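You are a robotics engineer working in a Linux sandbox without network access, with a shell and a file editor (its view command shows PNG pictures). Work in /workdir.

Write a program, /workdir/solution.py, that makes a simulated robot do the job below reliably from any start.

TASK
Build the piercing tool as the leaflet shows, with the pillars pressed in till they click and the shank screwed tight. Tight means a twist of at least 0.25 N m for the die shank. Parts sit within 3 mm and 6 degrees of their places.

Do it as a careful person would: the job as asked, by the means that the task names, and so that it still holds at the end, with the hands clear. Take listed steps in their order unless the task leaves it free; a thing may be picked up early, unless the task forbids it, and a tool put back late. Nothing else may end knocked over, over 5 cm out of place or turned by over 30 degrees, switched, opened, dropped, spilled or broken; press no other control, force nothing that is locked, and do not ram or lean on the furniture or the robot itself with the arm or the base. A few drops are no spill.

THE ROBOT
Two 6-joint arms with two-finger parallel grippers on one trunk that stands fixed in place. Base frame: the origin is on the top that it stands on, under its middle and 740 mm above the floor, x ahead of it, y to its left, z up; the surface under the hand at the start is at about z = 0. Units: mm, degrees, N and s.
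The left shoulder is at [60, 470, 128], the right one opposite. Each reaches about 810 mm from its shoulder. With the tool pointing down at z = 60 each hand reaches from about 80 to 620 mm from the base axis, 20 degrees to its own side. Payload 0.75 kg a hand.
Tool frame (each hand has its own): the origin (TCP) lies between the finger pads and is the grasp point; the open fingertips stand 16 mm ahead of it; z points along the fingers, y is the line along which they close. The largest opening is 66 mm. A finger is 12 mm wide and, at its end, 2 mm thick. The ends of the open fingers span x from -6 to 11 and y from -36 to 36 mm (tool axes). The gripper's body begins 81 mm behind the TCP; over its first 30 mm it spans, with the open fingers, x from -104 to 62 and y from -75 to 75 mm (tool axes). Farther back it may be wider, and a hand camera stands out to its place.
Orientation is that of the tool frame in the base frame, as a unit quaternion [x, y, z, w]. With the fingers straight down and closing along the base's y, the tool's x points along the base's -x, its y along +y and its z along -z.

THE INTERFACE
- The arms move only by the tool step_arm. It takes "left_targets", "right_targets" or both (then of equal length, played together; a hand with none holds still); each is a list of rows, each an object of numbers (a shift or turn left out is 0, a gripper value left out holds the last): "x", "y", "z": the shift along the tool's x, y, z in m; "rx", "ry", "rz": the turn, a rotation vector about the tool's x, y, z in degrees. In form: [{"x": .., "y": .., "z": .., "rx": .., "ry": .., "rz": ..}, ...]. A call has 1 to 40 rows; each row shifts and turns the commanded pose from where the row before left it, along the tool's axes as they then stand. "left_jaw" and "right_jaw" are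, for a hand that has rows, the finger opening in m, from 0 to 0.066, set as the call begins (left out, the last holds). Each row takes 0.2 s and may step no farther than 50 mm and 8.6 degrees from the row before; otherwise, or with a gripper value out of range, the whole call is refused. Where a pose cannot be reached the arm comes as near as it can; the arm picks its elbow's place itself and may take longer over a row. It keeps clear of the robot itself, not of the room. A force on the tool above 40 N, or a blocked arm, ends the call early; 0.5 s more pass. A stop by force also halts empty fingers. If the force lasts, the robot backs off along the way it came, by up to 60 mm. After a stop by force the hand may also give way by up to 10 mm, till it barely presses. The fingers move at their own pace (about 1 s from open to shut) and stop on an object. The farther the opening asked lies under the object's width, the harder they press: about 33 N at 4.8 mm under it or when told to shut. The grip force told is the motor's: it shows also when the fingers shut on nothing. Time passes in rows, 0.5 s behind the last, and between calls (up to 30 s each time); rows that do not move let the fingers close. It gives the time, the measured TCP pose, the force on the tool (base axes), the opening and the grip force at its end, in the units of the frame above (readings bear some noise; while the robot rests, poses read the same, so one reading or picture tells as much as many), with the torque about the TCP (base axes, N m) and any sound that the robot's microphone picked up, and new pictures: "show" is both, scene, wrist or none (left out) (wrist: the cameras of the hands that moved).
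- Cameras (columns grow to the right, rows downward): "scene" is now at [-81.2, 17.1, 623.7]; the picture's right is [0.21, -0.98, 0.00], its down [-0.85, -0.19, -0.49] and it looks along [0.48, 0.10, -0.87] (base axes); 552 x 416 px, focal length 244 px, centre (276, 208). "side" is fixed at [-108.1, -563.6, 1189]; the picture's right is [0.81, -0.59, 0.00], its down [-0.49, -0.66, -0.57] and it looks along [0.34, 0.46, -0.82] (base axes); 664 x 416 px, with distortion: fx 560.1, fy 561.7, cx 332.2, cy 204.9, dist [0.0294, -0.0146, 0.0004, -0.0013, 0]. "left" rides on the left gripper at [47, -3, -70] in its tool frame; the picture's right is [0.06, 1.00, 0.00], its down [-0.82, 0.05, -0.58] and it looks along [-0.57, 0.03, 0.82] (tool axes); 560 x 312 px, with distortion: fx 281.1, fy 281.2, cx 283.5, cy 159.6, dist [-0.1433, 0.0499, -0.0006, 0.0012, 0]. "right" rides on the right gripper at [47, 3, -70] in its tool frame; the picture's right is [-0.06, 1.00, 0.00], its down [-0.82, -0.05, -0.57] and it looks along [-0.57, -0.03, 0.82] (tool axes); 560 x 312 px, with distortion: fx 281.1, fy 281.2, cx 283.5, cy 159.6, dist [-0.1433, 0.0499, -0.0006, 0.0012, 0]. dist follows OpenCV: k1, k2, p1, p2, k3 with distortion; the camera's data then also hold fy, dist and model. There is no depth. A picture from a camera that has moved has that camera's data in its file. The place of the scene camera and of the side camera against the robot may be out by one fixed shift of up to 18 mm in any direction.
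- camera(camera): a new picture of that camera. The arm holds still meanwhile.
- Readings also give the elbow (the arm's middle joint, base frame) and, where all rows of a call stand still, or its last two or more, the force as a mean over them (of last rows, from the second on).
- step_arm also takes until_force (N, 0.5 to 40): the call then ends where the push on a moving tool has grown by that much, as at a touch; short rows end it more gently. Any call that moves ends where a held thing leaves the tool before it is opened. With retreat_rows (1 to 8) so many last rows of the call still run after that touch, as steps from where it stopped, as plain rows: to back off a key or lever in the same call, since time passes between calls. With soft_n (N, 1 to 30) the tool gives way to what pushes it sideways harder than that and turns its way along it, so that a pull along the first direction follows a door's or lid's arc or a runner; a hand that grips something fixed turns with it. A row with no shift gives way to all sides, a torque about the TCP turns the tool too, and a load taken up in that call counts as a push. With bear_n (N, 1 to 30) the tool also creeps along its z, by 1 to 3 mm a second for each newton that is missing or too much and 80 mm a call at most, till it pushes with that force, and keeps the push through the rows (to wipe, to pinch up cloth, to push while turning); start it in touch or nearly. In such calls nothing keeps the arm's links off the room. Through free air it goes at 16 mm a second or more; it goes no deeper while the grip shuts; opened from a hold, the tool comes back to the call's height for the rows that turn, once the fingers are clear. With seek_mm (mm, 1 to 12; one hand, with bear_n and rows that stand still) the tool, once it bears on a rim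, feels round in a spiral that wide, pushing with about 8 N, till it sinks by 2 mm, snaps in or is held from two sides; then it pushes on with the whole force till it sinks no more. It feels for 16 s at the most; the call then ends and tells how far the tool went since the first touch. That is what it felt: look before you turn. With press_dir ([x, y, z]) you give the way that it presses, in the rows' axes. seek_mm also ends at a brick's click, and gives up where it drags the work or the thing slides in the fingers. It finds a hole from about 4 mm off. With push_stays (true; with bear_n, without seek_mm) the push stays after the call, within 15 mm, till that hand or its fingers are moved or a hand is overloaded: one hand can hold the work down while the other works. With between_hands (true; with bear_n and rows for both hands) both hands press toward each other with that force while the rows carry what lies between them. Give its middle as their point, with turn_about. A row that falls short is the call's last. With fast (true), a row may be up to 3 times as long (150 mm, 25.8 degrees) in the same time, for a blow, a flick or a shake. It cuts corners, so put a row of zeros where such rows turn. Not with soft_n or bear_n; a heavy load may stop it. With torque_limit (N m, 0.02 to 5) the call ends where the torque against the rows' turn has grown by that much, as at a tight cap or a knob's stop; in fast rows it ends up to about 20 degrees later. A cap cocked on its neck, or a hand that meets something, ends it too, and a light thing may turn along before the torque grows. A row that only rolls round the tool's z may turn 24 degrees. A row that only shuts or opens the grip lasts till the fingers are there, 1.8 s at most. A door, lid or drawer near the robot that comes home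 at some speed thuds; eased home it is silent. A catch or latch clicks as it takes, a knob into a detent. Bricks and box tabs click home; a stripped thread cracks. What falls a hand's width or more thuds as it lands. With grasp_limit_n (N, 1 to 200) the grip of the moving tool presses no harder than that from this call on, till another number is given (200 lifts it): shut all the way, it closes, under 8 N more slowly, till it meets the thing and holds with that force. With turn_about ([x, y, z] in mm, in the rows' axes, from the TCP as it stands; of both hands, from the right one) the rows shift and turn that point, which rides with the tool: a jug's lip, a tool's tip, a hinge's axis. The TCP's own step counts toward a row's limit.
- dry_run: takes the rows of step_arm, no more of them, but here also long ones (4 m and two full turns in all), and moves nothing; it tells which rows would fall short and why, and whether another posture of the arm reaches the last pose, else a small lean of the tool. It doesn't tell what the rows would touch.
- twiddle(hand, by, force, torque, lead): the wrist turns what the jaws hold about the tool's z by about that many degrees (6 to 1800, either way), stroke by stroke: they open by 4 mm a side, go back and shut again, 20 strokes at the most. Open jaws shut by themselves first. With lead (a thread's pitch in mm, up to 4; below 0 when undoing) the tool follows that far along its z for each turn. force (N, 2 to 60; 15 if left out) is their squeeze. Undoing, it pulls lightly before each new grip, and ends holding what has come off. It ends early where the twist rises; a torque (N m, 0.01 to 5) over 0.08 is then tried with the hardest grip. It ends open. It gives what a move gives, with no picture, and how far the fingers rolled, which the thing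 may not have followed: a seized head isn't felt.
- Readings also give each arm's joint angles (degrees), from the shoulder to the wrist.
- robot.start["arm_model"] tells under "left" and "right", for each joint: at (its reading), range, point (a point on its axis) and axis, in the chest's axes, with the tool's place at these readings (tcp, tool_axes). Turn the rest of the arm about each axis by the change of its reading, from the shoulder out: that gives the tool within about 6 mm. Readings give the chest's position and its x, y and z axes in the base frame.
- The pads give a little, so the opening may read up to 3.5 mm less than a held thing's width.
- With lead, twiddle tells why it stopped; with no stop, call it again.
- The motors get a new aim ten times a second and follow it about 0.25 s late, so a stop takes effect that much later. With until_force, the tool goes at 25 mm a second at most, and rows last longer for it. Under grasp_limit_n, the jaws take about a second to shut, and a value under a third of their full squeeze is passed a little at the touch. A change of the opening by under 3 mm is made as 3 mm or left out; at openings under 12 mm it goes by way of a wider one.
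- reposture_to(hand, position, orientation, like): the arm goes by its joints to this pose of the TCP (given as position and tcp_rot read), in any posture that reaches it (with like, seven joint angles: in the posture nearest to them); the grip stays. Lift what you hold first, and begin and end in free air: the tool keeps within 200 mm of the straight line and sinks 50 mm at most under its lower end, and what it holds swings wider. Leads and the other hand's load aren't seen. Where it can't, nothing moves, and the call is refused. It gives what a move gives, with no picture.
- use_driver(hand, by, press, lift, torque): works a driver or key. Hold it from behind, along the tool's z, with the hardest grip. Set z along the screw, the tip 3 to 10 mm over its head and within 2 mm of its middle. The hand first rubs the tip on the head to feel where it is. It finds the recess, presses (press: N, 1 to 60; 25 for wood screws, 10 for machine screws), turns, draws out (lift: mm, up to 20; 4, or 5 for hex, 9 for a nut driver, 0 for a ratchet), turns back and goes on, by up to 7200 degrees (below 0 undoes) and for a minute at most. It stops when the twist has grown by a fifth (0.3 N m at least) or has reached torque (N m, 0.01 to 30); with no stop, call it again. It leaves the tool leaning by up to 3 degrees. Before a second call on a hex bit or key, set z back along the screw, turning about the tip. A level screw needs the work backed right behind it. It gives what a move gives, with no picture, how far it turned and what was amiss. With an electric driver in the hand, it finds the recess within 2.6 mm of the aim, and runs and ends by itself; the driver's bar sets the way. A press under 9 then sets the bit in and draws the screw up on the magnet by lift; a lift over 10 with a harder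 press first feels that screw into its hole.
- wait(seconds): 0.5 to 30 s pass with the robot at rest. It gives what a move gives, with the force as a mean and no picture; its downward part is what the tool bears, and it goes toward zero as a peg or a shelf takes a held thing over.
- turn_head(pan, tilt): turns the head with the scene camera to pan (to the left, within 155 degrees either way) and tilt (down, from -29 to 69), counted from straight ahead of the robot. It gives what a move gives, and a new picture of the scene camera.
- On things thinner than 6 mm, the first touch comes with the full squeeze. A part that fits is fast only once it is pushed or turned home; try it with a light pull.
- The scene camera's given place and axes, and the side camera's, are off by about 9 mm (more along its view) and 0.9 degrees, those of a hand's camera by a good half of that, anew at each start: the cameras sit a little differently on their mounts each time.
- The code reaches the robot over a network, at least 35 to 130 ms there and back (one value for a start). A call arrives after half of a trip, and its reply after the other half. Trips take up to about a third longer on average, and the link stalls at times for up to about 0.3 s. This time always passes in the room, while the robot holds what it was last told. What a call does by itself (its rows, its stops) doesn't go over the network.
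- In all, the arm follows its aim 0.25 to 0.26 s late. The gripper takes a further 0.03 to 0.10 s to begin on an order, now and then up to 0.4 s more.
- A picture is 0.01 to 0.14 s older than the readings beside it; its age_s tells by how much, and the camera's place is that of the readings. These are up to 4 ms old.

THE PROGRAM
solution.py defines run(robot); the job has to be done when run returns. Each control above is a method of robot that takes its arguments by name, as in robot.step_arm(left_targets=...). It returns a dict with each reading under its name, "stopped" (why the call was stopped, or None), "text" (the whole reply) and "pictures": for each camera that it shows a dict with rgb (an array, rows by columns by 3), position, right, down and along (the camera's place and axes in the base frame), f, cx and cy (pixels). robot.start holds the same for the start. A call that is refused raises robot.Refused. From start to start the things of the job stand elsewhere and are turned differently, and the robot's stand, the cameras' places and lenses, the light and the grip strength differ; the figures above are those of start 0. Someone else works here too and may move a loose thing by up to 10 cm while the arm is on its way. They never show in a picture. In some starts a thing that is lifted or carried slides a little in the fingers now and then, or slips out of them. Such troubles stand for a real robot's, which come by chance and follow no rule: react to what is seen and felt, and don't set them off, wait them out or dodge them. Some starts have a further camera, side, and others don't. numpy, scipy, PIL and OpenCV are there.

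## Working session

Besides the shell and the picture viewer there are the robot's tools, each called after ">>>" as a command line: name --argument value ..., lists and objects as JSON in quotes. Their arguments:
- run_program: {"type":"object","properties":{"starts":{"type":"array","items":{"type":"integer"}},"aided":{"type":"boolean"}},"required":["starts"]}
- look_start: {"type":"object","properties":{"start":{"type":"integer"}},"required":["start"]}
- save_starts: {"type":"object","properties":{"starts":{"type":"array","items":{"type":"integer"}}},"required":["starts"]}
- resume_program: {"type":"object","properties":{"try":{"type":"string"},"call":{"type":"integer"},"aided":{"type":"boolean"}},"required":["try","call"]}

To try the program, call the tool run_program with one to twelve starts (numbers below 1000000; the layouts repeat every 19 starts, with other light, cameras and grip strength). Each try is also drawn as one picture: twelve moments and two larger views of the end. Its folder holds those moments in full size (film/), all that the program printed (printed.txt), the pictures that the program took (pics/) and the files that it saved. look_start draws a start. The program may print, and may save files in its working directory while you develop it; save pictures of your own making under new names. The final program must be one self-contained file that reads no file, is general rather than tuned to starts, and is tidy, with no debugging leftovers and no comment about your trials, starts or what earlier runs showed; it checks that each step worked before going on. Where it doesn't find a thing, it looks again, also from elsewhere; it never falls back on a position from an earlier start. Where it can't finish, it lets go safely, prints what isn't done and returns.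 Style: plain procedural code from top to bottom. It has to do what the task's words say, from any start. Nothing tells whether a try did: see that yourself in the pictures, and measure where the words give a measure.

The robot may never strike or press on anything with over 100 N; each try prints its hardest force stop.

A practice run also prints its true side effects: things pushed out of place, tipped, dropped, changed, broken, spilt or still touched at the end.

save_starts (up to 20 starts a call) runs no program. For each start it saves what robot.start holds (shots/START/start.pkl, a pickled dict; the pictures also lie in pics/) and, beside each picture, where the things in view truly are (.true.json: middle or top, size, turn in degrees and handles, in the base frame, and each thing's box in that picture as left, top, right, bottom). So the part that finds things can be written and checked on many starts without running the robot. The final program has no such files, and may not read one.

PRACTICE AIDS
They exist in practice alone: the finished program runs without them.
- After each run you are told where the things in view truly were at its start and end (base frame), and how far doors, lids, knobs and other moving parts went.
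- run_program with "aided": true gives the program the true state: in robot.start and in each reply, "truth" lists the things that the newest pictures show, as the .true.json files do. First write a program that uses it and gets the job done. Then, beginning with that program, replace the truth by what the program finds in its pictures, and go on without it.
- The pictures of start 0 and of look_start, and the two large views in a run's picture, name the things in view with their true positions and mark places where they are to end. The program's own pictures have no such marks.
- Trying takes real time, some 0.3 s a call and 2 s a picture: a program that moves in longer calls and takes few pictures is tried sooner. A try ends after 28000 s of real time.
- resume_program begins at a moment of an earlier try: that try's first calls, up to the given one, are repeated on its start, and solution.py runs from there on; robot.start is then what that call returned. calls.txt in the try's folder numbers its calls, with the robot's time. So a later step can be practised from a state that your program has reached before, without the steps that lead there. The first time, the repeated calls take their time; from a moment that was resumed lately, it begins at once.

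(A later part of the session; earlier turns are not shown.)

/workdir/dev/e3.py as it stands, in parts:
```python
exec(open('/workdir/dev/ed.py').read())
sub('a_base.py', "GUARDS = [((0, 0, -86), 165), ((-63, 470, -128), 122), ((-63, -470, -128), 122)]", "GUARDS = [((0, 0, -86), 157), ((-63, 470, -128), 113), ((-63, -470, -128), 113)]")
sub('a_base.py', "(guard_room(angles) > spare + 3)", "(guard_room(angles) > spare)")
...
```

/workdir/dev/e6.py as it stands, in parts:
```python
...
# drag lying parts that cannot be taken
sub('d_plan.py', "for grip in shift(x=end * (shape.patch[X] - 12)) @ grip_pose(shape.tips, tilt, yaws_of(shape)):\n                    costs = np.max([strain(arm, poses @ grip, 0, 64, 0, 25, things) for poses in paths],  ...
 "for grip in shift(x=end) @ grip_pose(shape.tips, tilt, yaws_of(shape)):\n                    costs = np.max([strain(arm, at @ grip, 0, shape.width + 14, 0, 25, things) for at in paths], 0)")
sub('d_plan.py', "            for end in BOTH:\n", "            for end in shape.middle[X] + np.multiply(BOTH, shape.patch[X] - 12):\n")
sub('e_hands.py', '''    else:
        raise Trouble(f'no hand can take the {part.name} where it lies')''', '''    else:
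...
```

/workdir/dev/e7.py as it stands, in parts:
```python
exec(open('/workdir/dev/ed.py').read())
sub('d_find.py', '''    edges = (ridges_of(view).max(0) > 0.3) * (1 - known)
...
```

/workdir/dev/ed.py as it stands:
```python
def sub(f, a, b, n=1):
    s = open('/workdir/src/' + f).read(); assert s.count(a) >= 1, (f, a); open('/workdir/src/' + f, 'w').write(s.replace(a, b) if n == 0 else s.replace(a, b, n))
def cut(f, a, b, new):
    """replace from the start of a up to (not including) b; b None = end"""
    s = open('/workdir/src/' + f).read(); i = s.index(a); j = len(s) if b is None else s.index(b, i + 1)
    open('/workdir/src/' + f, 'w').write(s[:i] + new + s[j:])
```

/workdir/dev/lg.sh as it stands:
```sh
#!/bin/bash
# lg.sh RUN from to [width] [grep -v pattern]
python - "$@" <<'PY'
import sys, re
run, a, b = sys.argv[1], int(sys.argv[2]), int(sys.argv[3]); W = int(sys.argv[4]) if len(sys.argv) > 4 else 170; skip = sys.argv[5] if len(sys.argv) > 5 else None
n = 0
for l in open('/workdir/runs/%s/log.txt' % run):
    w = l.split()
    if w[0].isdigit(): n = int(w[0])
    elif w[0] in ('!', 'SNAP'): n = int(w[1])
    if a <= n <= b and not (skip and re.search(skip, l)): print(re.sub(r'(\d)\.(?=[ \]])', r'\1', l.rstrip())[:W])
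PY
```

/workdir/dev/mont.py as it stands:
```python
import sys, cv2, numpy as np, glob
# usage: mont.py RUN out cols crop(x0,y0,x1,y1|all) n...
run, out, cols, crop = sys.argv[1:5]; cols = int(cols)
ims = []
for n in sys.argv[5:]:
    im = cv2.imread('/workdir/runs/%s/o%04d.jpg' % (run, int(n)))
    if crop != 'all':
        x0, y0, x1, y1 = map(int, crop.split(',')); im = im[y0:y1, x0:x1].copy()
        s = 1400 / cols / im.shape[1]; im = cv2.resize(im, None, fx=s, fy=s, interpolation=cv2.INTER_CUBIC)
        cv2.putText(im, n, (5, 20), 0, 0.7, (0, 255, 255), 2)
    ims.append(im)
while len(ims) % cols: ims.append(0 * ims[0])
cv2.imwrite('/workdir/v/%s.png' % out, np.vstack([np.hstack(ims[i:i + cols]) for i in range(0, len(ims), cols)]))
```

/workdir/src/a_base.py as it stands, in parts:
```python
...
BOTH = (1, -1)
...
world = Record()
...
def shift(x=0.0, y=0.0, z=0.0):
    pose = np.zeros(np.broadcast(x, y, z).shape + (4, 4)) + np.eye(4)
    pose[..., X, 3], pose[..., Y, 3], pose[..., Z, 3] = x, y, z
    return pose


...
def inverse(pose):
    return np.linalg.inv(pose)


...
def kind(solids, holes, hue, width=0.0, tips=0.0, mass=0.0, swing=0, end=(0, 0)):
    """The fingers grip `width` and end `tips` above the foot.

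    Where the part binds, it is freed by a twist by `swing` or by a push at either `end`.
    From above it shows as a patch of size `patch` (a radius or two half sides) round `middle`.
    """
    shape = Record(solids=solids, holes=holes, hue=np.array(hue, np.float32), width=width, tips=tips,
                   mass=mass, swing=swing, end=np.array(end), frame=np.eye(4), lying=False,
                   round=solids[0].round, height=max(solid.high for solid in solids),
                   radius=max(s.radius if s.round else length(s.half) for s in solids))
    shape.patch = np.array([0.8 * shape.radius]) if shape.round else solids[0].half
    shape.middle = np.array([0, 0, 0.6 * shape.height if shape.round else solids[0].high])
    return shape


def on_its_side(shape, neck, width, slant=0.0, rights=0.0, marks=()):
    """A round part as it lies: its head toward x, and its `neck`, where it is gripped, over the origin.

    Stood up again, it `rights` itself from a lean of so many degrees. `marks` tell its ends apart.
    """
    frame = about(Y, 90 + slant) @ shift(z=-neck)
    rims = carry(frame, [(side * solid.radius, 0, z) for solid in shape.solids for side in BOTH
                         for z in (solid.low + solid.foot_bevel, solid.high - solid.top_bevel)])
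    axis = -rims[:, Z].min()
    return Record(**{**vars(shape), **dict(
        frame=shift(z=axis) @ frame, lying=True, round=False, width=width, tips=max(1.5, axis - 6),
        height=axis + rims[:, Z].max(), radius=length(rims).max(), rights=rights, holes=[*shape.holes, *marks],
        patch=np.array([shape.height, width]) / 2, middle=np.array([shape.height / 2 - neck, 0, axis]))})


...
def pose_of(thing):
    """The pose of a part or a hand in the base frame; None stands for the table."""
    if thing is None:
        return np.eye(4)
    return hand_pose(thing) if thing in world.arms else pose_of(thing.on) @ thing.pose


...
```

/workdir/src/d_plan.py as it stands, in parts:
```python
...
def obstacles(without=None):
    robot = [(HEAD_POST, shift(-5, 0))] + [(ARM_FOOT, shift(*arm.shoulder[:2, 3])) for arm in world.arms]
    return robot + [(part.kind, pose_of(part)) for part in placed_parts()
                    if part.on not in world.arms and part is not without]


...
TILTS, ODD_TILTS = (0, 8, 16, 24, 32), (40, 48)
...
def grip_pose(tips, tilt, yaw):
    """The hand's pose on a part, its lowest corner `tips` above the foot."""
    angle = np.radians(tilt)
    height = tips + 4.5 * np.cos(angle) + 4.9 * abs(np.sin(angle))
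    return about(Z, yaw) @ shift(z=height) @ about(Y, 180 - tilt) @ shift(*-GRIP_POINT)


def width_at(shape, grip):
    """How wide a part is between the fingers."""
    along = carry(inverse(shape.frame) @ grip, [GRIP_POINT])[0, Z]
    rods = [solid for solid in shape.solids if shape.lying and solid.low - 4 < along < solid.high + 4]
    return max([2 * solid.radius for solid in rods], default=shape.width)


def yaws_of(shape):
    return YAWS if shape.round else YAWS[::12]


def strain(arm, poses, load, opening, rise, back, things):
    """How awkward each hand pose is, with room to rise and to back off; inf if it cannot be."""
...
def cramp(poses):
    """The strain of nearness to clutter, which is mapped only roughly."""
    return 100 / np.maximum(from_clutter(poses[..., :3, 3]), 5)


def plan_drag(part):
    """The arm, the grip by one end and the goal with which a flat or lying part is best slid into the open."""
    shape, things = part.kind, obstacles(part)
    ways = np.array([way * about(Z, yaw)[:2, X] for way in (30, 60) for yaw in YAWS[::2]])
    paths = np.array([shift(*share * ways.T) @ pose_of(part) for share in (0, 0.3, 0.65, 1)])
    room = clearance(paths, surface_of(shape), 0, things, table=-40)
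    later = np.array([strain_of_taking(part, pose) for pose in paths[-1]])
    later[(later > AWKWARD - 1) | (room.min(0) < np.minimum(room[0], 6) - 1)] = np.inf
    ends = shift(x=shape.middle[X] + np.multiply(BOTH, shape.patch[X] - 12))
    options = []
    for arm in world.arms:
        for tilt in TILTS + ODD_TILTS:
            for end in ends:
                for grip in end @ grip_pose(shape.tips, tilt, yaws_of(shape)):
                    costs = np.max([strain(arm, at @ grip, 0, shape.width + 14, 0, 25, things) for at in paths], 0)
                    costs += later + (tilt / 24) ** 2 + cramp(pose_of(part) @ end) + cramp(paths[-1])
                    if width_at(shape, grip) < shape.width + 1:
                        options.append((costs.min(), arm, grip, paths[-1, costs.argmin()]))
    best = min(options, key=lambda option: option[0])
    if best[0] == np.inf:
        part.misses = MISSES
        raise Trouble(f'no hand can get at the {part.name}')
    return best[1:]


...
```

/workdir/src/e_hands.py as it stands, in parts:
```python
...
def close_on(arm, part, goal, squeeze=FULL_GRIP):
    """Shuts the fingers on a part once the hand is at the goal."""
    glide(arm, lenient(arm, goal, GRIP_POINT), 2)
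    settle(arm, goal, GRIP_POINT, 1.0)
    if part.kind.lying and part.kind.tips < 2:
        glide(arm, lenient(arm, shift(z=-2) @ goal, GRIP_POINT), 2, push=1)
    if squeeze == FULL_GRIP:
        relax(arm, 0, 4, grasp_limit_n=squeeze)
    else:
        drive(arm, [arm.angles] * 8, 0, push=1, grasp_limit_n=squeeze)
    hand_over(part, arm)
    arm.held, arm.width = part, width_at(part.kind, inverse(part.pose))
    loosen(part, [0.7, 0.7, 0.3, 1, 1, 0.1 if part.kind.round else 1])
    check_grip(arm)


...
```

```bash
cd /workdir; grep -E "====|TROUBLE|FIND|FORGET|CAND|DOUBT|seat|FAILED" runs/034_start190/log.txt | cut -c1-220; dev/lg.sh 034_start190 50 135 140 | head -120
```

```text
FORGET punch [523. 77. -0.] [([358.0, 87.0, 70.0], [51.0, 90.0], 2, 75.0), ([513.0, 89.0, 6.0], [-3.0, 14.0], 85, -33.0)]
CAND punch 3 5 [('L', [513.0, 87.0], 0.8), ('L', [516.0, 87.0], 0.79), ('L', [516.0, 87.0], 0.77), ('U', [507.0, 96.0], 0.43), ('U', [513.0, 81.0], 0.37)] [([358.0, 87.0, 70.0], [51.0, 90.0], 2, 75.0), ([513.0, 89.0, 6.0
CAND punch 4 7 [('L', [516.0, 87.0], 0.79), ('L', [513.0, 87.0], 0.78), ('L', [516.0, 87.0], 0.78), ('U', [510.0, 87.0], 0.21), ('U', [519.0, 93.0], 0.19)] [([358.0, 87.0, 70.0], [51.0, 90.0], 2, 75.0), ([513.0, 89.0, 6.
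FIND punch 4 (True, array([523., 77.]), np.float64(-48.0))
==== stand punch left inf inf inf
==== drag punch left 32.0 [-15. 25.98]
FORGET punch [524. 77. -0.] [([358.0, 87.0, 70.0], [51.0, 90.0], 2, 75.0), ([511.0, 87.0, 5.0], [-5.0, 16.0], 85, 34.0)]
TROUBLE the punch is not where it was
CAND punch 3 6 [('L', [510.0, 84.0], 0.79), ('L', [513.0, 84.0], 0.78), ('L', [513.0, 84.0], 0.77), ('U', [510.0, 87.0], 0.39), ('U', [510.0, 81.0], 0.22)] [([358.0, 87.0, 70.0], [51.0, 90.0], 2, 75.0), ([511.0, 87.0, 5.
CAND punch 4 8 [('L', [513.0, 84.0], 0.81), ('L', [510.0, 84.0], 0.81), ('L', [513.0, 87.0], 0.8), ('U', [516.0, 93.0], 0.21), ('U', [510.0, 84.0], 0.18)] [([358.0, 87.0, 70.0], [51.0, 90.0], 2, 75.0), ([511.0, 87.0, 5.0
FIND punch 4 (True, array([521., 76.]), np.float64(-49.0))
TROUBLE no hand can get at the punch
DOUBT punch
==== stand punch left inf inf inf
==== drag punch left 32.0 [-15. -25.98]
==== stand punch left inf 6.148601982796903 4.496795746154095
==== stand punch right 4.483220480265055 4.7767844014247505 3.980077938546552
==== punch left 0 3.7 t 1812.0
seat punch [0.6 0.41 50.83] err [0.4 0.6 0.3] z 51 tilt 2/2.0
50 LOOK l [0.2 0.3 0.4 -0.1 -0.1 0] shoe:1.00/2.5/0.6 rack:0.81/0.8/0.5 plate:0.83/0.9/0.6 spring:0.73/0.7/0.3
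51 l n16 [470 123 60] miss [-0.1 -0.2 1.1] F [0 0 1] w 66.0
52 LOOK l [-0.4 0.2 0.1 0 0 0] shoe:0.61/2.8/0.5
CAND punch 4 7 [('L', [516.0, 87.0], 0.79), ('L', [513.0, 87.0], 0.78), ('L', [516.0, 87.0], 0.78), ('U', [510.0, 87.0], 0.21), ('U', [519.0
FIND punch 4 (True, array([523., 77]), np.float64(-48.0))
==== stand punch left inf inf inf
==== drag punch left 32.0 [-15 25.98]
53 l n11 [495 108 66] miss [-0.8 0.4 -1.2] F [4 -0 -1] w 53.0
54 LOOK l [-0.3 -0.2 0.1 -0.2 -0.1 -0.1] rack:0.84/2.3/0.6 punch:0.84/1.5/1.5
55 l n4 [506 94 40] miss [0.4 -2 -0.7] F [-3 0 0] w 27.0
56 LOOK l [-0.1 0.1 -0.2 -0 -0 -0] punch:0.81/1.2/0.6
57 l n5 [514 88 24] miss [-0.3 0.1 -0.5] F [-3 0 1] w 27.0
58 LOOK l [0.2 0.2 0.2 0 -0 0] punch:0.79/1.2/0.9
59 l n4 [516 86 20] miss [-0.9 0.2 0.4] F [-4 0 -0] w 27.0
60 l n3 [516 86 18] miss [-0.6 0.2 1.1] F [-5 1 6] w 27.0 push 1.0
FORGET punch [524 77 -0] [([358.0, 87.0, 70.0], [51.0, 90.0], 2, 75.0), ([511.0, 87.0, 5.0], [-5.0, 16.0], 85, 34.0)]
TROUBLE the punch is not where it was
63 l n7 [502 99 52] miss [0.9 0.2 -0.8] F [4 -0 -2] w 19.5
SNAP 63 punch
64 l n24 [340 130 201] miss [-0.2 0.2 0.7] F [-0 0 -2] w 66.0
65 LOOK l [0.1 0.2 0.3 0.1 0.2 0] shoe:1.00/1.0/0.8 rack:0.99/0.4/0.3 plate:0.84/0.5/1.0 block:0.57/0.3/0.6 bridge:0.42/0.4/0.6 bush:0.69/0.
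66 l n10 [352 300 200] miss [1.2 1.1 -0.2] F [3 -0 1] w 66.0
67 LOOK l [-0.1 -0 -0.2 -0 -0.1 0]
68 l n9 [320 430 260] miss [0.1 -0.2 0.4] F [2 -0 1] w 66.0
69 r n15 [340 -131 201] miss [-0.3 -0.8 0.5] F [-4 0 -1] w 66.0
70 LOOK r [0.1 -0.1 0 0.1 0 -0] shoe:1.00/0.3/1.2 rack:1.00/0.2/1.2 plate:0.73/0.3/1.1 bush:0.60/0.3/0.2 pillar:0.55/0.4/0.1
CAND punch 3 6 [('L', [510.0, 84.0], 0.79), ('L', [513.0, 84.0], 0.78), ('L', [513.0, 84.0], 0.77), ('U', [510.0, 87.0], 0.39), ('U', [510.0
71 r n15 [320 -431 260] miss [-0.2 -0.8 0.2] F [2 0 2] w 66.0
72 l n23 [453 89 59] miss [-0.7 -1.4 -0.2] F [0 0 1] w 66.0
73 LOOK l [-0 -0 -0 -0 -0 0]
74 l n24 [476 218 132] miss [0.1 -0.1 -1.6] F [3 -0 -0] w 66.0
75 LOOK l [0 -0.1 0.1 -0 0 0.1] shoe:1.00/1.6/0.4 rack:0.84/0.7/0.7 plate:0.95/0.7/0.3 spring:0.69/0.6/0.3
76 l n16 [468 120 61] miss [0.4 -0.2 1.3] F [0 0 1] w 66.0
77 LOOK l [-0 0.1 -0 0 -0 0.1] shoe:0.52/2.2/0.4
CAND punch 4 8 [('L', [513.0, 84.0], 0.81), ('L', [510.0, 84.0], 0.81), ('L', [513.0, 87.0], 0.8), ('U', [516.0, 93.0], 0.21), ('U', [510.0,
FIND punch 4 (True, array([521., 76]), np.float64(-49.0))
TROUBLE no hand can get at the punch
79 l n7 [463 124 97] miss [-0.1 0.2 -0.6] F [1 1 -2] w 66.0
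SNAP 79 punch
DOUBT punch
80 l n13 [466 73 47] miss [-0.5 1 -0.5] F [-5 0 -0] w 66.0
81 LOOK l [0.1 -0.2 0.5 0 0 0] punch:0.80/1.4/0.9
82 l n13 [461 128 70] miss [0.7 0.6 0.7] F [4 -0 -0] w 66.0
83 LOOK l [-0.3 0.3 0.1 0 0 0] shoe:1.00/1.9/0.6 block:1.00/1.8/0.8 punch:0.79/1.0/0.4
==== stand punch left inf inf inf
==== drag punch left 32.0 [-15 -25.98]
84 l n11 [493 107 68] miss [-0.9 -0.1 0.3] F [4 -0 -1] w 53.0
85 LOOK l [-0.4 -0.1 -0.4 -0.1 -0.1 -0.1] rack:0.87/1.9/0.5 punch:0.80/1.2/1.2
86 l n4 [504 95 40] miss [-1.1 -0.3 -0.9] F [-3 0 0] w 27.0
87 LOOK l [0.3 0.1 -0.2 -0 -0 -0] punch:0.81/1.2/0.6
88 l n5 [512 88 23] miss [-0.7 0.7 -0.8] F [-4 0 -1] w 27.0
89 LOOK l [0.2 -0 0.1 0 -0 0] punch:0.80/1.2/0.7
90 l n4 [514 84 19] miss [-0.1 -0.1 -0.3] F [-4 -0 0] w 27.0
91 l n2 [514 84 18] miss [0 -0.2 1.3] F [-4 0 6] w 27.0 push 1.0
93 l n7 [498 56 19] miss [-0.1 0.8 -0.8] F [-4 0 0] w 11.5 push 0.0
95 l n5 [491 65 40] miss [0.6 -0.1 -0.3] F [4 -1 -1] w 21.5
96 LOOK l [-0 0.2 -0 0 -0 -0] punch:0.83/9.5/0.5
SNAP 96 punch
==== stand punch left inf 6.148601982796903 4.496795746154095
97 l n7 [489 68 70] miss [-0.2 0.2 -1] F [-4 0 -0] w 52.5
98 LOOK l [-0.1 0.2 -0.2 -0 -0 0.2] rack:0.85/1.8/0.2 punch:0.90/1.2/0.9
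99 l n4 [498 59 43] miss [0.1 0.6 0.3] F [-4 0 0] w 26.5
100 LOOK l [0.1 0 0 0 0 -0] punch:0.84/1.1/0.2
101 l n5 [504 53 25] miss [0.6 0.2 0.6] F [-5 0 0] w 26.5
102 LOOK l [0 0 0.2 0 -0 0] punch:0.79/1.2/0.6
103 l n5 [504 51 19] miss [-0.2 -0.2 0.3] F [-4 0 1] w 26.5
104 l n3 [504 51 18] miss [-0 -0.4 1.1] F [-2 0 5] w 26.8 push 1.0
106 l n6 [508 51 34] miss [2 0.3 2.2] F [-0 0 -2] w 11.5 push -1.0
107 LOOK l [0 -0.1 -0 -0 0 0] err [9.2 11.7 1.4] z 10 tilt 84/2.6 yaw -48.0/46.3 punch:0.71/7.8/2.4
108 l n33 [167 0 33] miss [0.6 -1.7 0.3] F [0 0 1] w 11.5
109 LOOK l [0.1 -0 -0 0 0.1 -0.1] err [12.1 11.1 2.8] z 7 tilt 81/0.4 yaw -48.0/49.4 rack:1.00/1.6/0.2 punch:0.74/0.9/1.5
110 l n7 [169 2 22] miss [-0.4 0 -0.3] F [0 0 0] w 11.5
111 l n4 [170 1 19] miss [0.4 0.7 1.4] F [-1 2 1] w 11.5 push 0.0
112 l n2 [169 1 19] miss [0.2 -0.3 1.1] F [0 2 4] w 11.5 push 0.5
113 l n2 [169 1 19] miss [-0.3 -0.3 0.7] F [0 1 4] w 11.5 push 1.0
115 l n5 [162 9 42] miss [0.9 -0.4 0.7] F [3 -1 -2] w 21.5
116 LOOK l [0.3 0 -0.1 -0 -0 0.1] rack:1.00/0.7/0.5 punch:0.88/5.5/0.3
SNAP 116 punch
==== stand punch right 4.483220480265055 4.7767844014247505 3.980077938546552
117 l n27 [320 430 259] miss [-0.3 -0.1 -0.7] F [2 -0 1] w 21.5
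118 r n33 [202 -32 59] miss [-0.4 -0.2 -0.2] F [1 -0 1] w 53.0
119 LOOK r [-1.7 -0.5 0.2 -0.4 -0.5 -0.3] punch:0.86/4.3/1.3
120 r n4 [186 -17 36] miss [-1.3 0.5 -0.8] F [1 -0 1] w 27.0
121 LOOK r [0.3 -0.4 0.6 -0.1 -0.2 -0] punch:0.84/1.2/1.1
122 r n5 [178 -7 22] miss [0.6 -1.2 -0.8] F [-3 -0 1] w 27.0
123 LOOK r [0.4 0.1 0.2 -0 -0.2 0] punch:0.81/1.1/1.3
124 r n4 [174 -4 18] miss [0.2 -0 -0.2] F [-2 0 1] w 27.0
125 r n2 [174 -3 17] miss [0.3 -0.1 1] F [-0 -1 7] w 27.0 push 1.0
127 r n6 [174 -3 32] miss [2.1 0.6 1.5] F [-1 1 -2] w 11.8 push -1.0
128 LOOK r [0 -0 -0 -0 0 0] err [11.6 11.9 1.7] z 10 tilt 85/0.3 yaw -45.0/49.4 punch:0.70/2.1/0.9
130 r n39 [96 -32 54] miss [0.3 0.8 -0.3] F [1 0 1] w 11.8
131 LOOK r [-0.1 0 -0 0 0.1 0.1] err [2.2 0.6 -0.5] z 14 tilt 1/0.4 punch:0.82/2.6/0.6
132 r n6 [97 -32 45] miss [0.8 -0 0.7] F [2 1 2] w 11.8
133 r n4 [97 -32 41] miss [-0.1 0.1 0.7] F [1 1 2] w 11.8 push 0.0
135 r n5 [109 -20 59] miss [0.3 -0.5 -0.4] F [-6 -0 1] w 21.8
```

```bash
cd /workdir; python - <<'EOF'
exec(open('dev/ed.py').read())
cut('d_plan.py', 'def width_at(shape, grip):', 'def yaws_of(shape):', '')
sub('e_hands.py', "part, width_at(part.kind, inverse(part.pose))", "part, np.clip(arm.opening + 1, part.kind.narrowest, part.kind.width)")
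sub('a_base.py', """                   mass=mass, swing=swing, end=np.array(end), frame=np.eye(4), lying=False,""",
 """                   narrowest=width, mass=mass, swing=swing, end=np.array(end), frame=np.eye(4), lying=False,""")
sub('a_base.py', """        patch=np.array([shape.height, width]) / 2, middle""", """        narrowest=min(width, *(2 * solid.radius for solid in shape.solids)),
        patch=np.array([shape.height, width]) / 2, middle""")
cut('d_plan.py', "    ends = shift(x=shape.middle[X]", "    best = min(options, key=lambda option: option[0])", """    ends = shift(x=shape.middle[X] + np.multiply(BOTH, shape.patch[X] - min(12, 0.6 * shape.width)))
    stages = [(paths[0, :1], obstacles())] + [(at, things) for at in paths[1:]]
    options = []
    for arm in world.arms:
        for tilt in TILTS + ODD_TILTS:
            for end in ends:
                for grip in end @ grip_pose(shape.tips, tilt, yaws_of(shape)):
                    costs = 0
                    for at, around in stages:
                        costs = np.maximum(costs, strain(arm, at @ grip, 0, shape.width + 14, 0, 25, around))
                    costs += later + (tilt / 24) ** 2 + cramp(pose_of(part) @ end) + cramp(paths[-1])
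                    options.append((costs.min(), arm, grip, paths[-1, costs.argmin()]))
""")
EOF
dev/build.sh a_base b_see c_move d_plan d_find e_hands f_job z_dbg t1 t8
```

```text
(no output)
```

>>> run_program --starts '[193,171,174,178]' --aided true

```text
start 193: the program ran to its end; ended at 796 s after 336 calls; force stops 0; side effects: none; picture: runs/035_start193/film.png
truly, at the start (base frame, mm): die shoe middle [330.0, 207.0, 12.0], turned -98.0 degrees; die block middle [502.0, 522.0, 8.0], turned -68.0 degrees; stripper bridge middle [211.0, 371.0, 9.0], turned 177.0 degrees; punch plate middle [92.0, 159.0, 17.0], turned 139.0 degrees; dowel pin middle [395.0, 70.0, 31.0], turned -91.0 degrees; die button middle [388.0, -27.0, 11.0], turned 58.0 degrees; die spring middle [306.0, 422.0, 20.0], turned 160.0 degrees; pillar bush middle [469.0, 171.0, 12.0], turned 89.0 degrees; piercing punch middle [320.0, -31.0, 19.0], turned 158.0 degrees; dowel pin middle [395.0, 24.0, 31.0], turned -91.0 degrees; die button middle [491.0, 306.0, 11.0], turned 103.0 degrees; die spring middle [382.0, 520.0, 20.0], turned 169.0 degrees; pillar bush middle [131.0, 291.0, 12.0], turned 172.0 degrees; piercing punch middle [506.0, 263.0, 19.0], turned 58.0 degrees; die shank middle [435.0, 384.0, 21.0], turned 86.0 degrees; guide pillar middle [443.0, 70.0, 56.0], turned -91.0 degrees
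truly, at the end (base frame, mm): die shoe middle [330.0, 207.0, 12.0], turned -98.0 degrees; die block middle [502.0, 522.0, 8.0], turned -68.0 degrees; stripper bridge middle [211.0, 371.0, 9.0], turned 177.0 degrees; punch plate middle [92.0, 159.0, 17.0], turned 139.0 degrees; dowel pin middle [396.0, 70.0, 31.0], turned -91.0 degrees; die button middle [173.0, -42.0, 11.0], turned 134.0 degrees; die spring middle [196.0, 56.0, 20.0], turned -161.0 degrees; pillar bush middle [232.0, -60.0, 12.0], turned 60.0 degrees; piercing punch middle [95.0, 38.0, 19.0], turned 37.0 degrees; dowel pin middle [212.0, 0.0, 25.0], turned -166.0 degrees; die button middle [491.0, 306.0, 11.0], turned 103.0 degrees; die spring middle [382.0, 520.0, 20.0], turned 169.0 degrees; pillar bush middle [131.0, 291.0, 12.0], turned 172.0 degrees; piercing punch middle [506.0, 263.0, 19.0], turned 58.0 degrees; die shank middle [435.0, 384.0, 21.0], turned 86.0 degrees; guide pillar middle [444.0, 69.0, 56.0], turned -94.0 degrees

start 171: the program ran to its end; ended at 867 s after 332 calls; force stops 0; side effects: none; picture: runs/035_start171/film.png
truly, at the start (base frame, mm): die shoe middle [358.0, 71.0, 12.0], turned -94.0 degrees; die block middle [142.0, 210.0, 8.0], turned -36.0 degrees; stripper bridge middle [462.0, 282.0, 9.0], turned -111.0 degrees; punch plate middle [204.0, -118.0, 17.0], turned 91.0 degrees; dowel pin middle [354.0, -63.0, 31.0], turned -93.0 degrees; die button middle [375.0, 265.0, 11.0], turned -149.0 degrees; die spring middle [250.0, 112.0, 20.0], turned -110.0 degrees; pillar bush middle [469.0, -263.0, 12.0], turned 47.0 degrees; piercing punch middle [259.0, -99.0, 19.0], turned 97.0 degrees; dowel pin middle [352.0, -109.0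, 31.0], turned -93.0 degrees; die button middle [402.0, -205.0, 11.0], turned -166.0 degrees; die spring middle [238.0, 202.0, 20.0], turned 84.0 degrees; pillar bush middle [483.0, 6.0, 12.0], turned 105.0 degrees; piercing punch middle [499.0, 104.0, 19.0], turned -38.0 degrees; die shank middle [228.0, 466.0, 21.0], turned -21.0 degrees; guide pillar middle [402.0, -65.0, 56.0], turned -93.0 degrees
truly, at the end (base frame, mm): die shoe middle [358.0, 71.0, 12.0], turned -94.0 degrees; die block middle [142.0, 210.0, 8.0], turned -36.0 degrees; stripper bridge middle [462.0, 282.0, 9.0], turned -111.0 degrees; punch plate middle [204.0, -118.0, 17.0], turned 91.0 degrees; dowel pin middle [97.0, 40.0, 25.0], turned 99.0 degrees; die button middle [156.0, 39.0, 11.0], turned 167.0 degrees; die spring middle [250.0, 112.0, 20.0], turned -110.0 degrees; pillar bush middle [469.0, -263.0, 12.0], turned 47.0 degrees; piercing punch middle [218.0, 21.0, 19.0], turned 112.0 degrees; dowel pin middle [352.0, -109.0, 31.0], turned -93.0 degrees; die button middle [402.0, -205.0, 11.0], turned -166.0 degrees; die spring middle [137.0, -62.0, 20.0], turned 54.0 degrees; pillar bush middle [78.0, 100.0, 12.0], turned 59.0 degrees; piercing punch middle [499.0, 104.0, 19.0], turned -38.0 degrees; die shank middle [228.0, 466.0, 21.0], turned -21.0 degrees; guide pillar middle [198.0, 82.0, 50.0], turned 79.0 degrees

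start 174: the program ran to its end; ended at 535 s after 209 calls; force stops 0; side effects: none; picture: runs/035_start174/film.png
truly, at the start (base frame, mm): die shoe middle [330.0, 207.0, 12.0], turned -98.0 degrees; die block middle [502.0, 522.0, 8.0], turned -68.0 degrees; stripper bridge middle [210.0, 371.0, 9.0], turned 177.0 degrees; punch plate middle [92.0, 159.0, 17.0], turned 139.0 degrees; dowel pin middle [395.0, 70.0, 31.0], turned -91.0 degrees; die button middle [388.0, -27.0, 11.0], turned 58.0 degrees; die spring middle [306.0, 422.0, 20.0], turned 160.0 degrees; pillar bush middle [469.0, 171.0, 12.0], turned 89.0 degrees; piercing punch middle [320.0, -31.0, 19.0], turned 158.0 degrees; dowel pin middle [395.0, 24.0, 31.0], turned -91.0 degrees; die button middle [491.0, 306.0, 11.0], turned 103.0 degrees; die spring middle [381.0, 520.0, 20.0], turned 169.0 degrees; pillar bush middle [131.0, 291.0, 12.0], turned 172.0 degrees; piercing punch middle [506.0, 263.0, 19.0], turned 58.0 degrees; die shank middle [435.0, 384.0, 21.0], turned 86.0 degrees; guide pillar middle [443.0, 70.0, 56.0], turned -91.0 degrees
truly, at the end (base frame, mm): die shoe middle [330.0, 207.0, 12.0], turned -98.0 degrees; die block middle [502.0, 522.0, 8.0], turned -68.0 degrees; stripper bridge middle [210.0, 371.0, 9.0], turned 177.0 degrees; punch plate middle [92.0, 159.0, 17.0], turned 139.0 degrees; dowel pin middle [395.0, 70.0, 31.0], turned -91.0 degrees; die button middle [132.0, 38.0, 11.0], turned 148.0 degrees; die spring middle [306.0, 422.0, 20.0], turned 160.0 degrees; pillar bush middle [191.0, 61.0, 12.0], turned 60.0 degrees; piercing punch middle [354.0, -238.0, 6.0], turned 84.0 degrees; dowel pin middle [212.0, 0.0, 25.0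], turned -165.0 degrees; die button middle [491.0, 306.0, 11.0], turned 103.0 degrees; die spring middle [298.0, 523.0, 20.0], turned 170.0 degrees; pillar bush middle [131.0, 291.0, 12.0], turned 172.0 degrees; piercing punch middle [506.0, 263.0, 19.0], turned 58.0 degrees; die shank middle [435.0, 384.0, 21.0], turned 86.0 degrees; guide pillar middle [444.0, 69.0, 56.0], turned -94.0 degrees

start 178: the program ran to its end; ended at 661 s after 258 calls; force stops 0; side effects: none; picture: runs/035_start178/film.png
truly, at the start (base frame, mm): die shoe middle [381.0, 56.0, 12.0], turned -78.0 degrees; die block middle [345.0, 390.0, 8.0], turned 86.0 degrees; stripper bridge middle [161.0, 140.0, 9.0], turned -154.0 degrees; punch plate middle [153.0, 20.0, 17.0], turned 30.0 degrees; dowel pin middle [427.0, -146.0, 31.0], turned -92.0 degrees; die button middle [218.0, -175.0, 11.0], turned -83.0 degrees; die spring middle [416.0, 223.0, 20.0], turned -110.0 degrees; pillar bush middle [295.0, -233.0, 12.0], turned -164.0 degrees; piercing punch middle [356.0, -78.0, 19.0], turned 165.0 degrees; dowel pin middle [426.0, -192.0, 31.0], turned -92.0 degrees; die button middle [473.0, -262.0, 11.0], turned 80.0 degrees; die spring middle [474.0, 417.0, 20.0], turned 39.0 degrees; pillar bush middle [272.0, -121.0, 12.0], turned -22.0 degrees; piercing punch middle [403.0, -329.0, 19.0], turned -28.0 degrees; die shank middle [188.0, 341.0, 21.0], turned -147.0 degrees; guide pillar middle [475.0, -147.0, 56.0], turned -92.0 degrees
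truly, at the end (base frame, mm): die shoe middle [381.0, 56.0, 12.0], turned -78.0 degrees; die block middle [345.0, 390.0, 8.0], turned 86.0 degrees; stripper bridge middle [161.0, 140.0, 9.0], turned -154.0 degrees; punch plate middle [153.0, 20.0, 17.0], turned 30.0 degrees; dowel pin middle [309.0, -2.0, 25.0], turned -30.0 degrees; die button middle [249.0, -1.0, 11.0], turned -68.0 degrees; die spring middle [416.0, 223.0, 20.0], turned -110.0 degrees; pillar bush middle [295.0, -233.0, 12.0], turned -164.0 degrees; piercing punch middle [191.0, -41.0, 19.0], turned -180.0 degrees; dowel pin middle [426.0, -192.0, 31.0], turned -92.0 degrees; die spring middle [149.0, -81.0, 20.0], turned -36.0 degrees; pillar bush middle [241.0, -37.0, 12.0], turned -28.0 degrees; piercing punch middle [403.0, -329.0, 19.0], turned -28.0 degrees; die shank middle [188.0, 341.0, 21.0], turned -147.0 degrees; guide pillar middle [475.0, -147.0, 56.0], turned -92.0 degrees; guide pillar middle [67.0, 99.0, 50.0], turned 125.0 degrees
```

```bash
cd /workdir; for s in 193 171 174 178; do echo "--- $s"; grep -E "====|TROUBLE|RESULT|DOUBT|FAILED|no place|stopped" runs/035_start$s/log.txt | cut -c1-150; done
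```

```text
--- 193
==== rackdrop dowel
RESULT dowel 1 False rack [393. 24. 6.] [([395.0, 70.0, 31.0], [6.0, 56.0], 0, -91.0), ([395.0, 25.0, 31.0], [6.0, 56.0], 0, -92.0)]
==== rackdrop pillar
RESULT pillar 1 False rack [443. 68. 6.] [([444.0, 69.0, 56.0], [6.0, 106.0], 0, -93.0)]
==== edgedrop punch
==== stand punch left inf inf inf
==== drag punch right 0.0 [0. 60.]
==== stand punch left 3.767427203480604 5.668616691235771 3.890088895243627
RESULT punch 1 False None [92. 40. -0.] [([95.0, 38.0, 19.0], [0.0, 38.0], 0, 37.0), ([506.0, 263.0, 19.0], [0.0, 38.0], 0, 58.0)]
==== edgedrop dowel
no place
==== edgedrop button
no place
==== edgedrop spring
==== stand spring left 0.8120285505103972 1.7050037652479377 2.4621273169527544
! 223 step_arm {'stopped': 'stopped in row 3 (left hand): the held thing left the tool; the commanded pose is now the measured one'}
TROUBLE the spring is not where it was
==== drag spring right 0.0 [-30. 51.96]
==== stand spring left inf 1.8398411451773173 2.6099334304273394
==== stand spring left 2.532679574531534 1.5152451745790063 2.400919338949932
RESULT spring 2 False None [193. 57. -0.] [([196.0, 56.0, 20.0], [0.0, 40.0], 180, -161.0), ([382.0, 520.0, 20.0], [0.0, 40.0], 0, 169.0)]
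==== edgedrop bush
no place
==== edgedrop pillar
no place
TROUBLE outer the pillar meets something too soon
FAILED put_aside the pillar meets something too soon
FAILED put_aside the pillar meets something too soon
--- 171
==== rackdrop dowel
RESULT dowel 1 False rack [348. -63. 6.] [([353.0, -64.0, 31.0], [6.0, 56.0], 0, -93.0), ([352.0, -109.0, 31.0], [6.0, 56.0], 0, -93.0)]
==== rackdrop pillar
RESULT pillar 1 False rack [395. -111. 6.] [([402.0, -65.0, 56.0], [6.0, 106.0], 0, -93.0)]
==== edgedrop punch
no place
==== edgedrop dowel
==== stand dowel left inf 5.069101386629242 4.209478344946266
==== stand dowel left inf 5.13631065473468 3.9538730593076075
==== stand dowel left 4.010838730894361 4.920299138337683 4.005882129474543
RESULT dowel 1 False None [90. 40. 0.] [([97.0, 40.0, 25.0], [0.0, 50.0], 0, 99.0), ([352.0, -109.0, 31.0], [6.0, 56.0], 0, -93.0)]
==== edgedrop button
no place
==== edgedrop spring
no place
==== edgedrop bush
no place
==== edgedrop pillar
==== stand pillar left inf 3.8265258015705848 3.4293920135034335
==== stand pillar left 3.4901868950422843 3.349707770119502 3.381213901741327
RESULT pillar 1 False None [191. 83. 0.] [([198.0, 82.0, 50.0], [0.0, 100.0], 0, 79.0)]
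--- 174
==== rackdrop dowel
RESULT dowel 1 False rack [393. 24. 6.] [([395.0, 70.0, 31.0], [6.0, 56.0], 0, -91.0), ([395.0, 25.0, 31.0], [6.0, 56.0], 0, -91.0)]
==== rackdrop pillar
RESULT pillar 1 False rack [443. 69. 6.] [([444.0, 69.0, 56.0], [6.0, 106.0], 0, -94.0)]
==== edgedrop punch
==== stand punch left inf inf inf
TROUBLE no hand can get at the punch
DOUBT punch
TROUBLE no hand can get at the punch
DOUBT punch
==== stand punch left inf inf inf
TROUBLE no hand can get at the punch
DOUBT punch
TROUBLE no hand can get at the punch
DOUBT punch
==== stand punch left inf inf inf
TROUBLE no hand can get at the punch
DOUBT punch
TROUBLE no hand can get at the punch
RESULT punch 7 True None [340. -231. -0.] [([354.0, -238.0, 6.0], [-3.0, 15.0], 85, 84.0), ([506.0, 263.0, 19.0], [0.0, 38.0], 0, 58.0)]
==== edgedrop dowel
no place
==== edgedrop button
no place
==== edgedrop spring
TROUBLE outer the spring does not show where it was
==== edgedrop bush
no place
==== edgedrop pillar
no place
--- 178
==== rackdrop dowel
RESULT dowel 1 False rack [430. -144. 6.] [([428.0, -146.0, 31.0], [6.0, 56.0], 0, -92.0), ([426.0, -192.0, 31.0], [6.0, 56.0], 0, -92.0)]
==== rackdrop pillar
RESULT pillar 1 False rack [477. -192. 6.] [([475.0, -147.0, 56.0], [6.0, 106.0], 0, -92.0)]
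==== edgedrop punch
no place
==== edgedrop dowel
no place
==== edgedrop button
no place
==== edgedrop spring
no place
==== edgedrop bush
TROUBLE outer the bush does not show where it was
==== edgedrop pillar
DOUBT bush
==== stand pillar left inf 3.536522543378828 2.741489674049646
==== stand pillar left 2.795126161891348 2.4722756432051174 2.757089093636038
RESULT pillar 1 False None [67. 99. -0.] [([475.0, -147.0, 56.0], [6.0, 106.0], 0, -92.0), ([67.0, 99.0, 50.0], [0.0, 100.0], 0, 125.0)]
```

```bash
cd /workdir; dev/lg.sh 035_start193 315 340 190; echo; dev/lg.sh 035_start174 84 112 120 | grep -v CAND | tail -22; ls runs/035_start174/snap*
```

```text
315 l n4 [441 21 62] miss [-1.2 0 -2.6] F [-0 -0 0] w 32.3
316 l n2 [444 18 66] miss [2.7 -0.2 1.4] F [3 -1 -1] w 32.3
317 l n3 [442 20 60] miss [0.3 -0.4 -4] F [7 0 1] w 32.3
318 l n3 [443 19 67] miss [1.1 -0.3 2.9] F [-2 -2 -1] w 32.3
319 l n3 [442 21 62] miss [-0.1 0.5 -2.9] F [8 -1 0] w 32.3
321 l n6 [442 20 81] miss [0.8 -0.2 5.9] F [-3 0 -3] w 17.0 push -1.0
322 LOOK l [0.1 -0.1 0.2 -0 0 0] ? rack:0.96/0.9/0.7 pillar:0.50/2.9/0.5 pillar:0.72/3.3/0.6
no place
323 l n21 [272 41 71] miss [-1.2 2.7 1] F [1 -0 -0] w 17.0
324 LOOK l [0 0.1 0.4 0 -0 -0] ? rack:0.97/1.8/0.3 bush:1.00/1.1/0.5 button:0.69/0.9/0.7 pillar:0.70/1.4/0.5 dowel:0.82/0.7/0.4
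325 l n7 [274 37 70] miss [3.1 2.5 10.2] F [-2 1 11] w 17.0
TROUBLE outer the pillar meets something too soon
326 l n4 [274 34 80] miss [1.8 -0.7 2.6] F [-3 0 -3] w 17.0 push -1.0
327 LOOK l [-0 0.1 0.1 0 -0 0] ? rack:1.00/0.8/0.3 bush:0.90/0.6/0.4 button:0.78/0.7/0.1 pillar:0.90/17.5/1.4 dowel:0.84/0.6/0.3
328 l n5 [273 38 70] miss [1.6 1.6 3.5] F [3 1 1] w 17.0
329 LOOK l [0.1 0.1 0 0 0 0] ? rack:0.98/1.3/0.4 bush:0.98/0.8/0.5 button:0.71/0.7/0.6 pillar:0.87/2.7/0.5 dowel:0.79/0.7/0.2
330 l n8 [276 33 69] miss [7.7 2 13.2] F [1 0 15] w 17.0
FAILED put_aside the pillar meets something too soon
331 l n3 [274 36 69] miss [3.5 1.7 2.7] F [2 1 6] w 17.0
332 LOOK l [-0.1 -0 0 -0 -0 0] ? rack:1.00/0.7/0.8 bush:0.98/0.5/0.2 button:0.59/0.6/0.3 pillar:0.87/18.3/0.9 dowel:0.77/0.7/0.4
333 l n9 [273 36 69] miss [4.9 1.5 13.7] F [1 1 8] w 17.0
FAILED put_aside the pillar meets something too soon
336 l n6 [261 46 103] miss [0.6 -2.4 -1.7] F [0 -1 -1] w 35.2
END 796.3

98 r n6 [187 -140 101] miss [-0.8 -2.1 0.4] F [-1 0 -1] w 66.0
SNAP 98 punch
DOUBT punch
99 r n14 [204 -222 43] miss [-1.1 0.7 -0.5] F [1 -1 1] w 66.0
100 LOOK r [0.1 0.2 0.2 0.1 -0.1 0] punch:0.67/1.5/0.3
101 r n23 [254 -129 43] miss [0.5 -1.5 -0] F [0 -0 1] w 66.0
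102 LOOK r [-0.1 0.1 -0.1 -0.1 0 -0.2] punch:0.67/1.4/0.8
TROUBLE no hand can get at the punch
104 r n7 [242 -114 77] miss [-0.3 -1.9 0.3] F [0 0 -2] w 66.0
SNAP 104 punch
DOUBT punch
105 r n21 [204 -219 43] miss [1.7 1.4 -0.1] F [0 -0 1] w 66.0
106 LOOK r [0.1 0 0.2 0.1 -0 0.2] punch:0.66/1.3/0.3
107 r n23 [253 -132 43] miss [-3.2 -1.6 -0.1] F [0 -0 1] w 66.0
108 LOOK r [0.1 0.1 -0.1 -0 0 -0.2] punch:0.72/1.3/0.7
==== stand punch left inf inf inf
TROUBLE no hand can get at the punch
110 r n7 [240 -116 77] miss [0.4 -1.4 0.7] F [-0 -0 -2] w 66.0
SNAP 110 punch
DOUBT punch
111 r n21 [204 -220 44] miss [0.1 1.5 0.9] F [0 0 1] w 66.0
112 LOOK r [-0.2 -0 -0.1 0.1 -0.1 0.2] punch:0.79/1.2/0.5
runs/035_start174/snap104.pkl
runs/035_start174/snap110.pkl
runs/035_start174/snap116.pkl
runs/035_start174/snap122.pkl
runs/035_start174/snap51.pkl
runs/035_start174/snap67.pkl
runs/035_start174/snap86.pkl
runs/035_start174/snap98.pkl
```

```bash
cd /workdir; python dev/mont.py 035_start193 a 2 all 322 324 327 332; python - <<'EOF'
import cv2, numpy as np
a = cv2.imread('/workdir/v/a.png'); b = cv2.imread('/workdir/runs/035_start174/o0100.jpg'); c = cv2.imread('/workdir/runs/035_start174/o0102.jpg')
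cv2.imwrite('/workdir/v/a.png', np.vstack([a, np.hstack([b, c])]))
EOF
```

```text
(no output)
```

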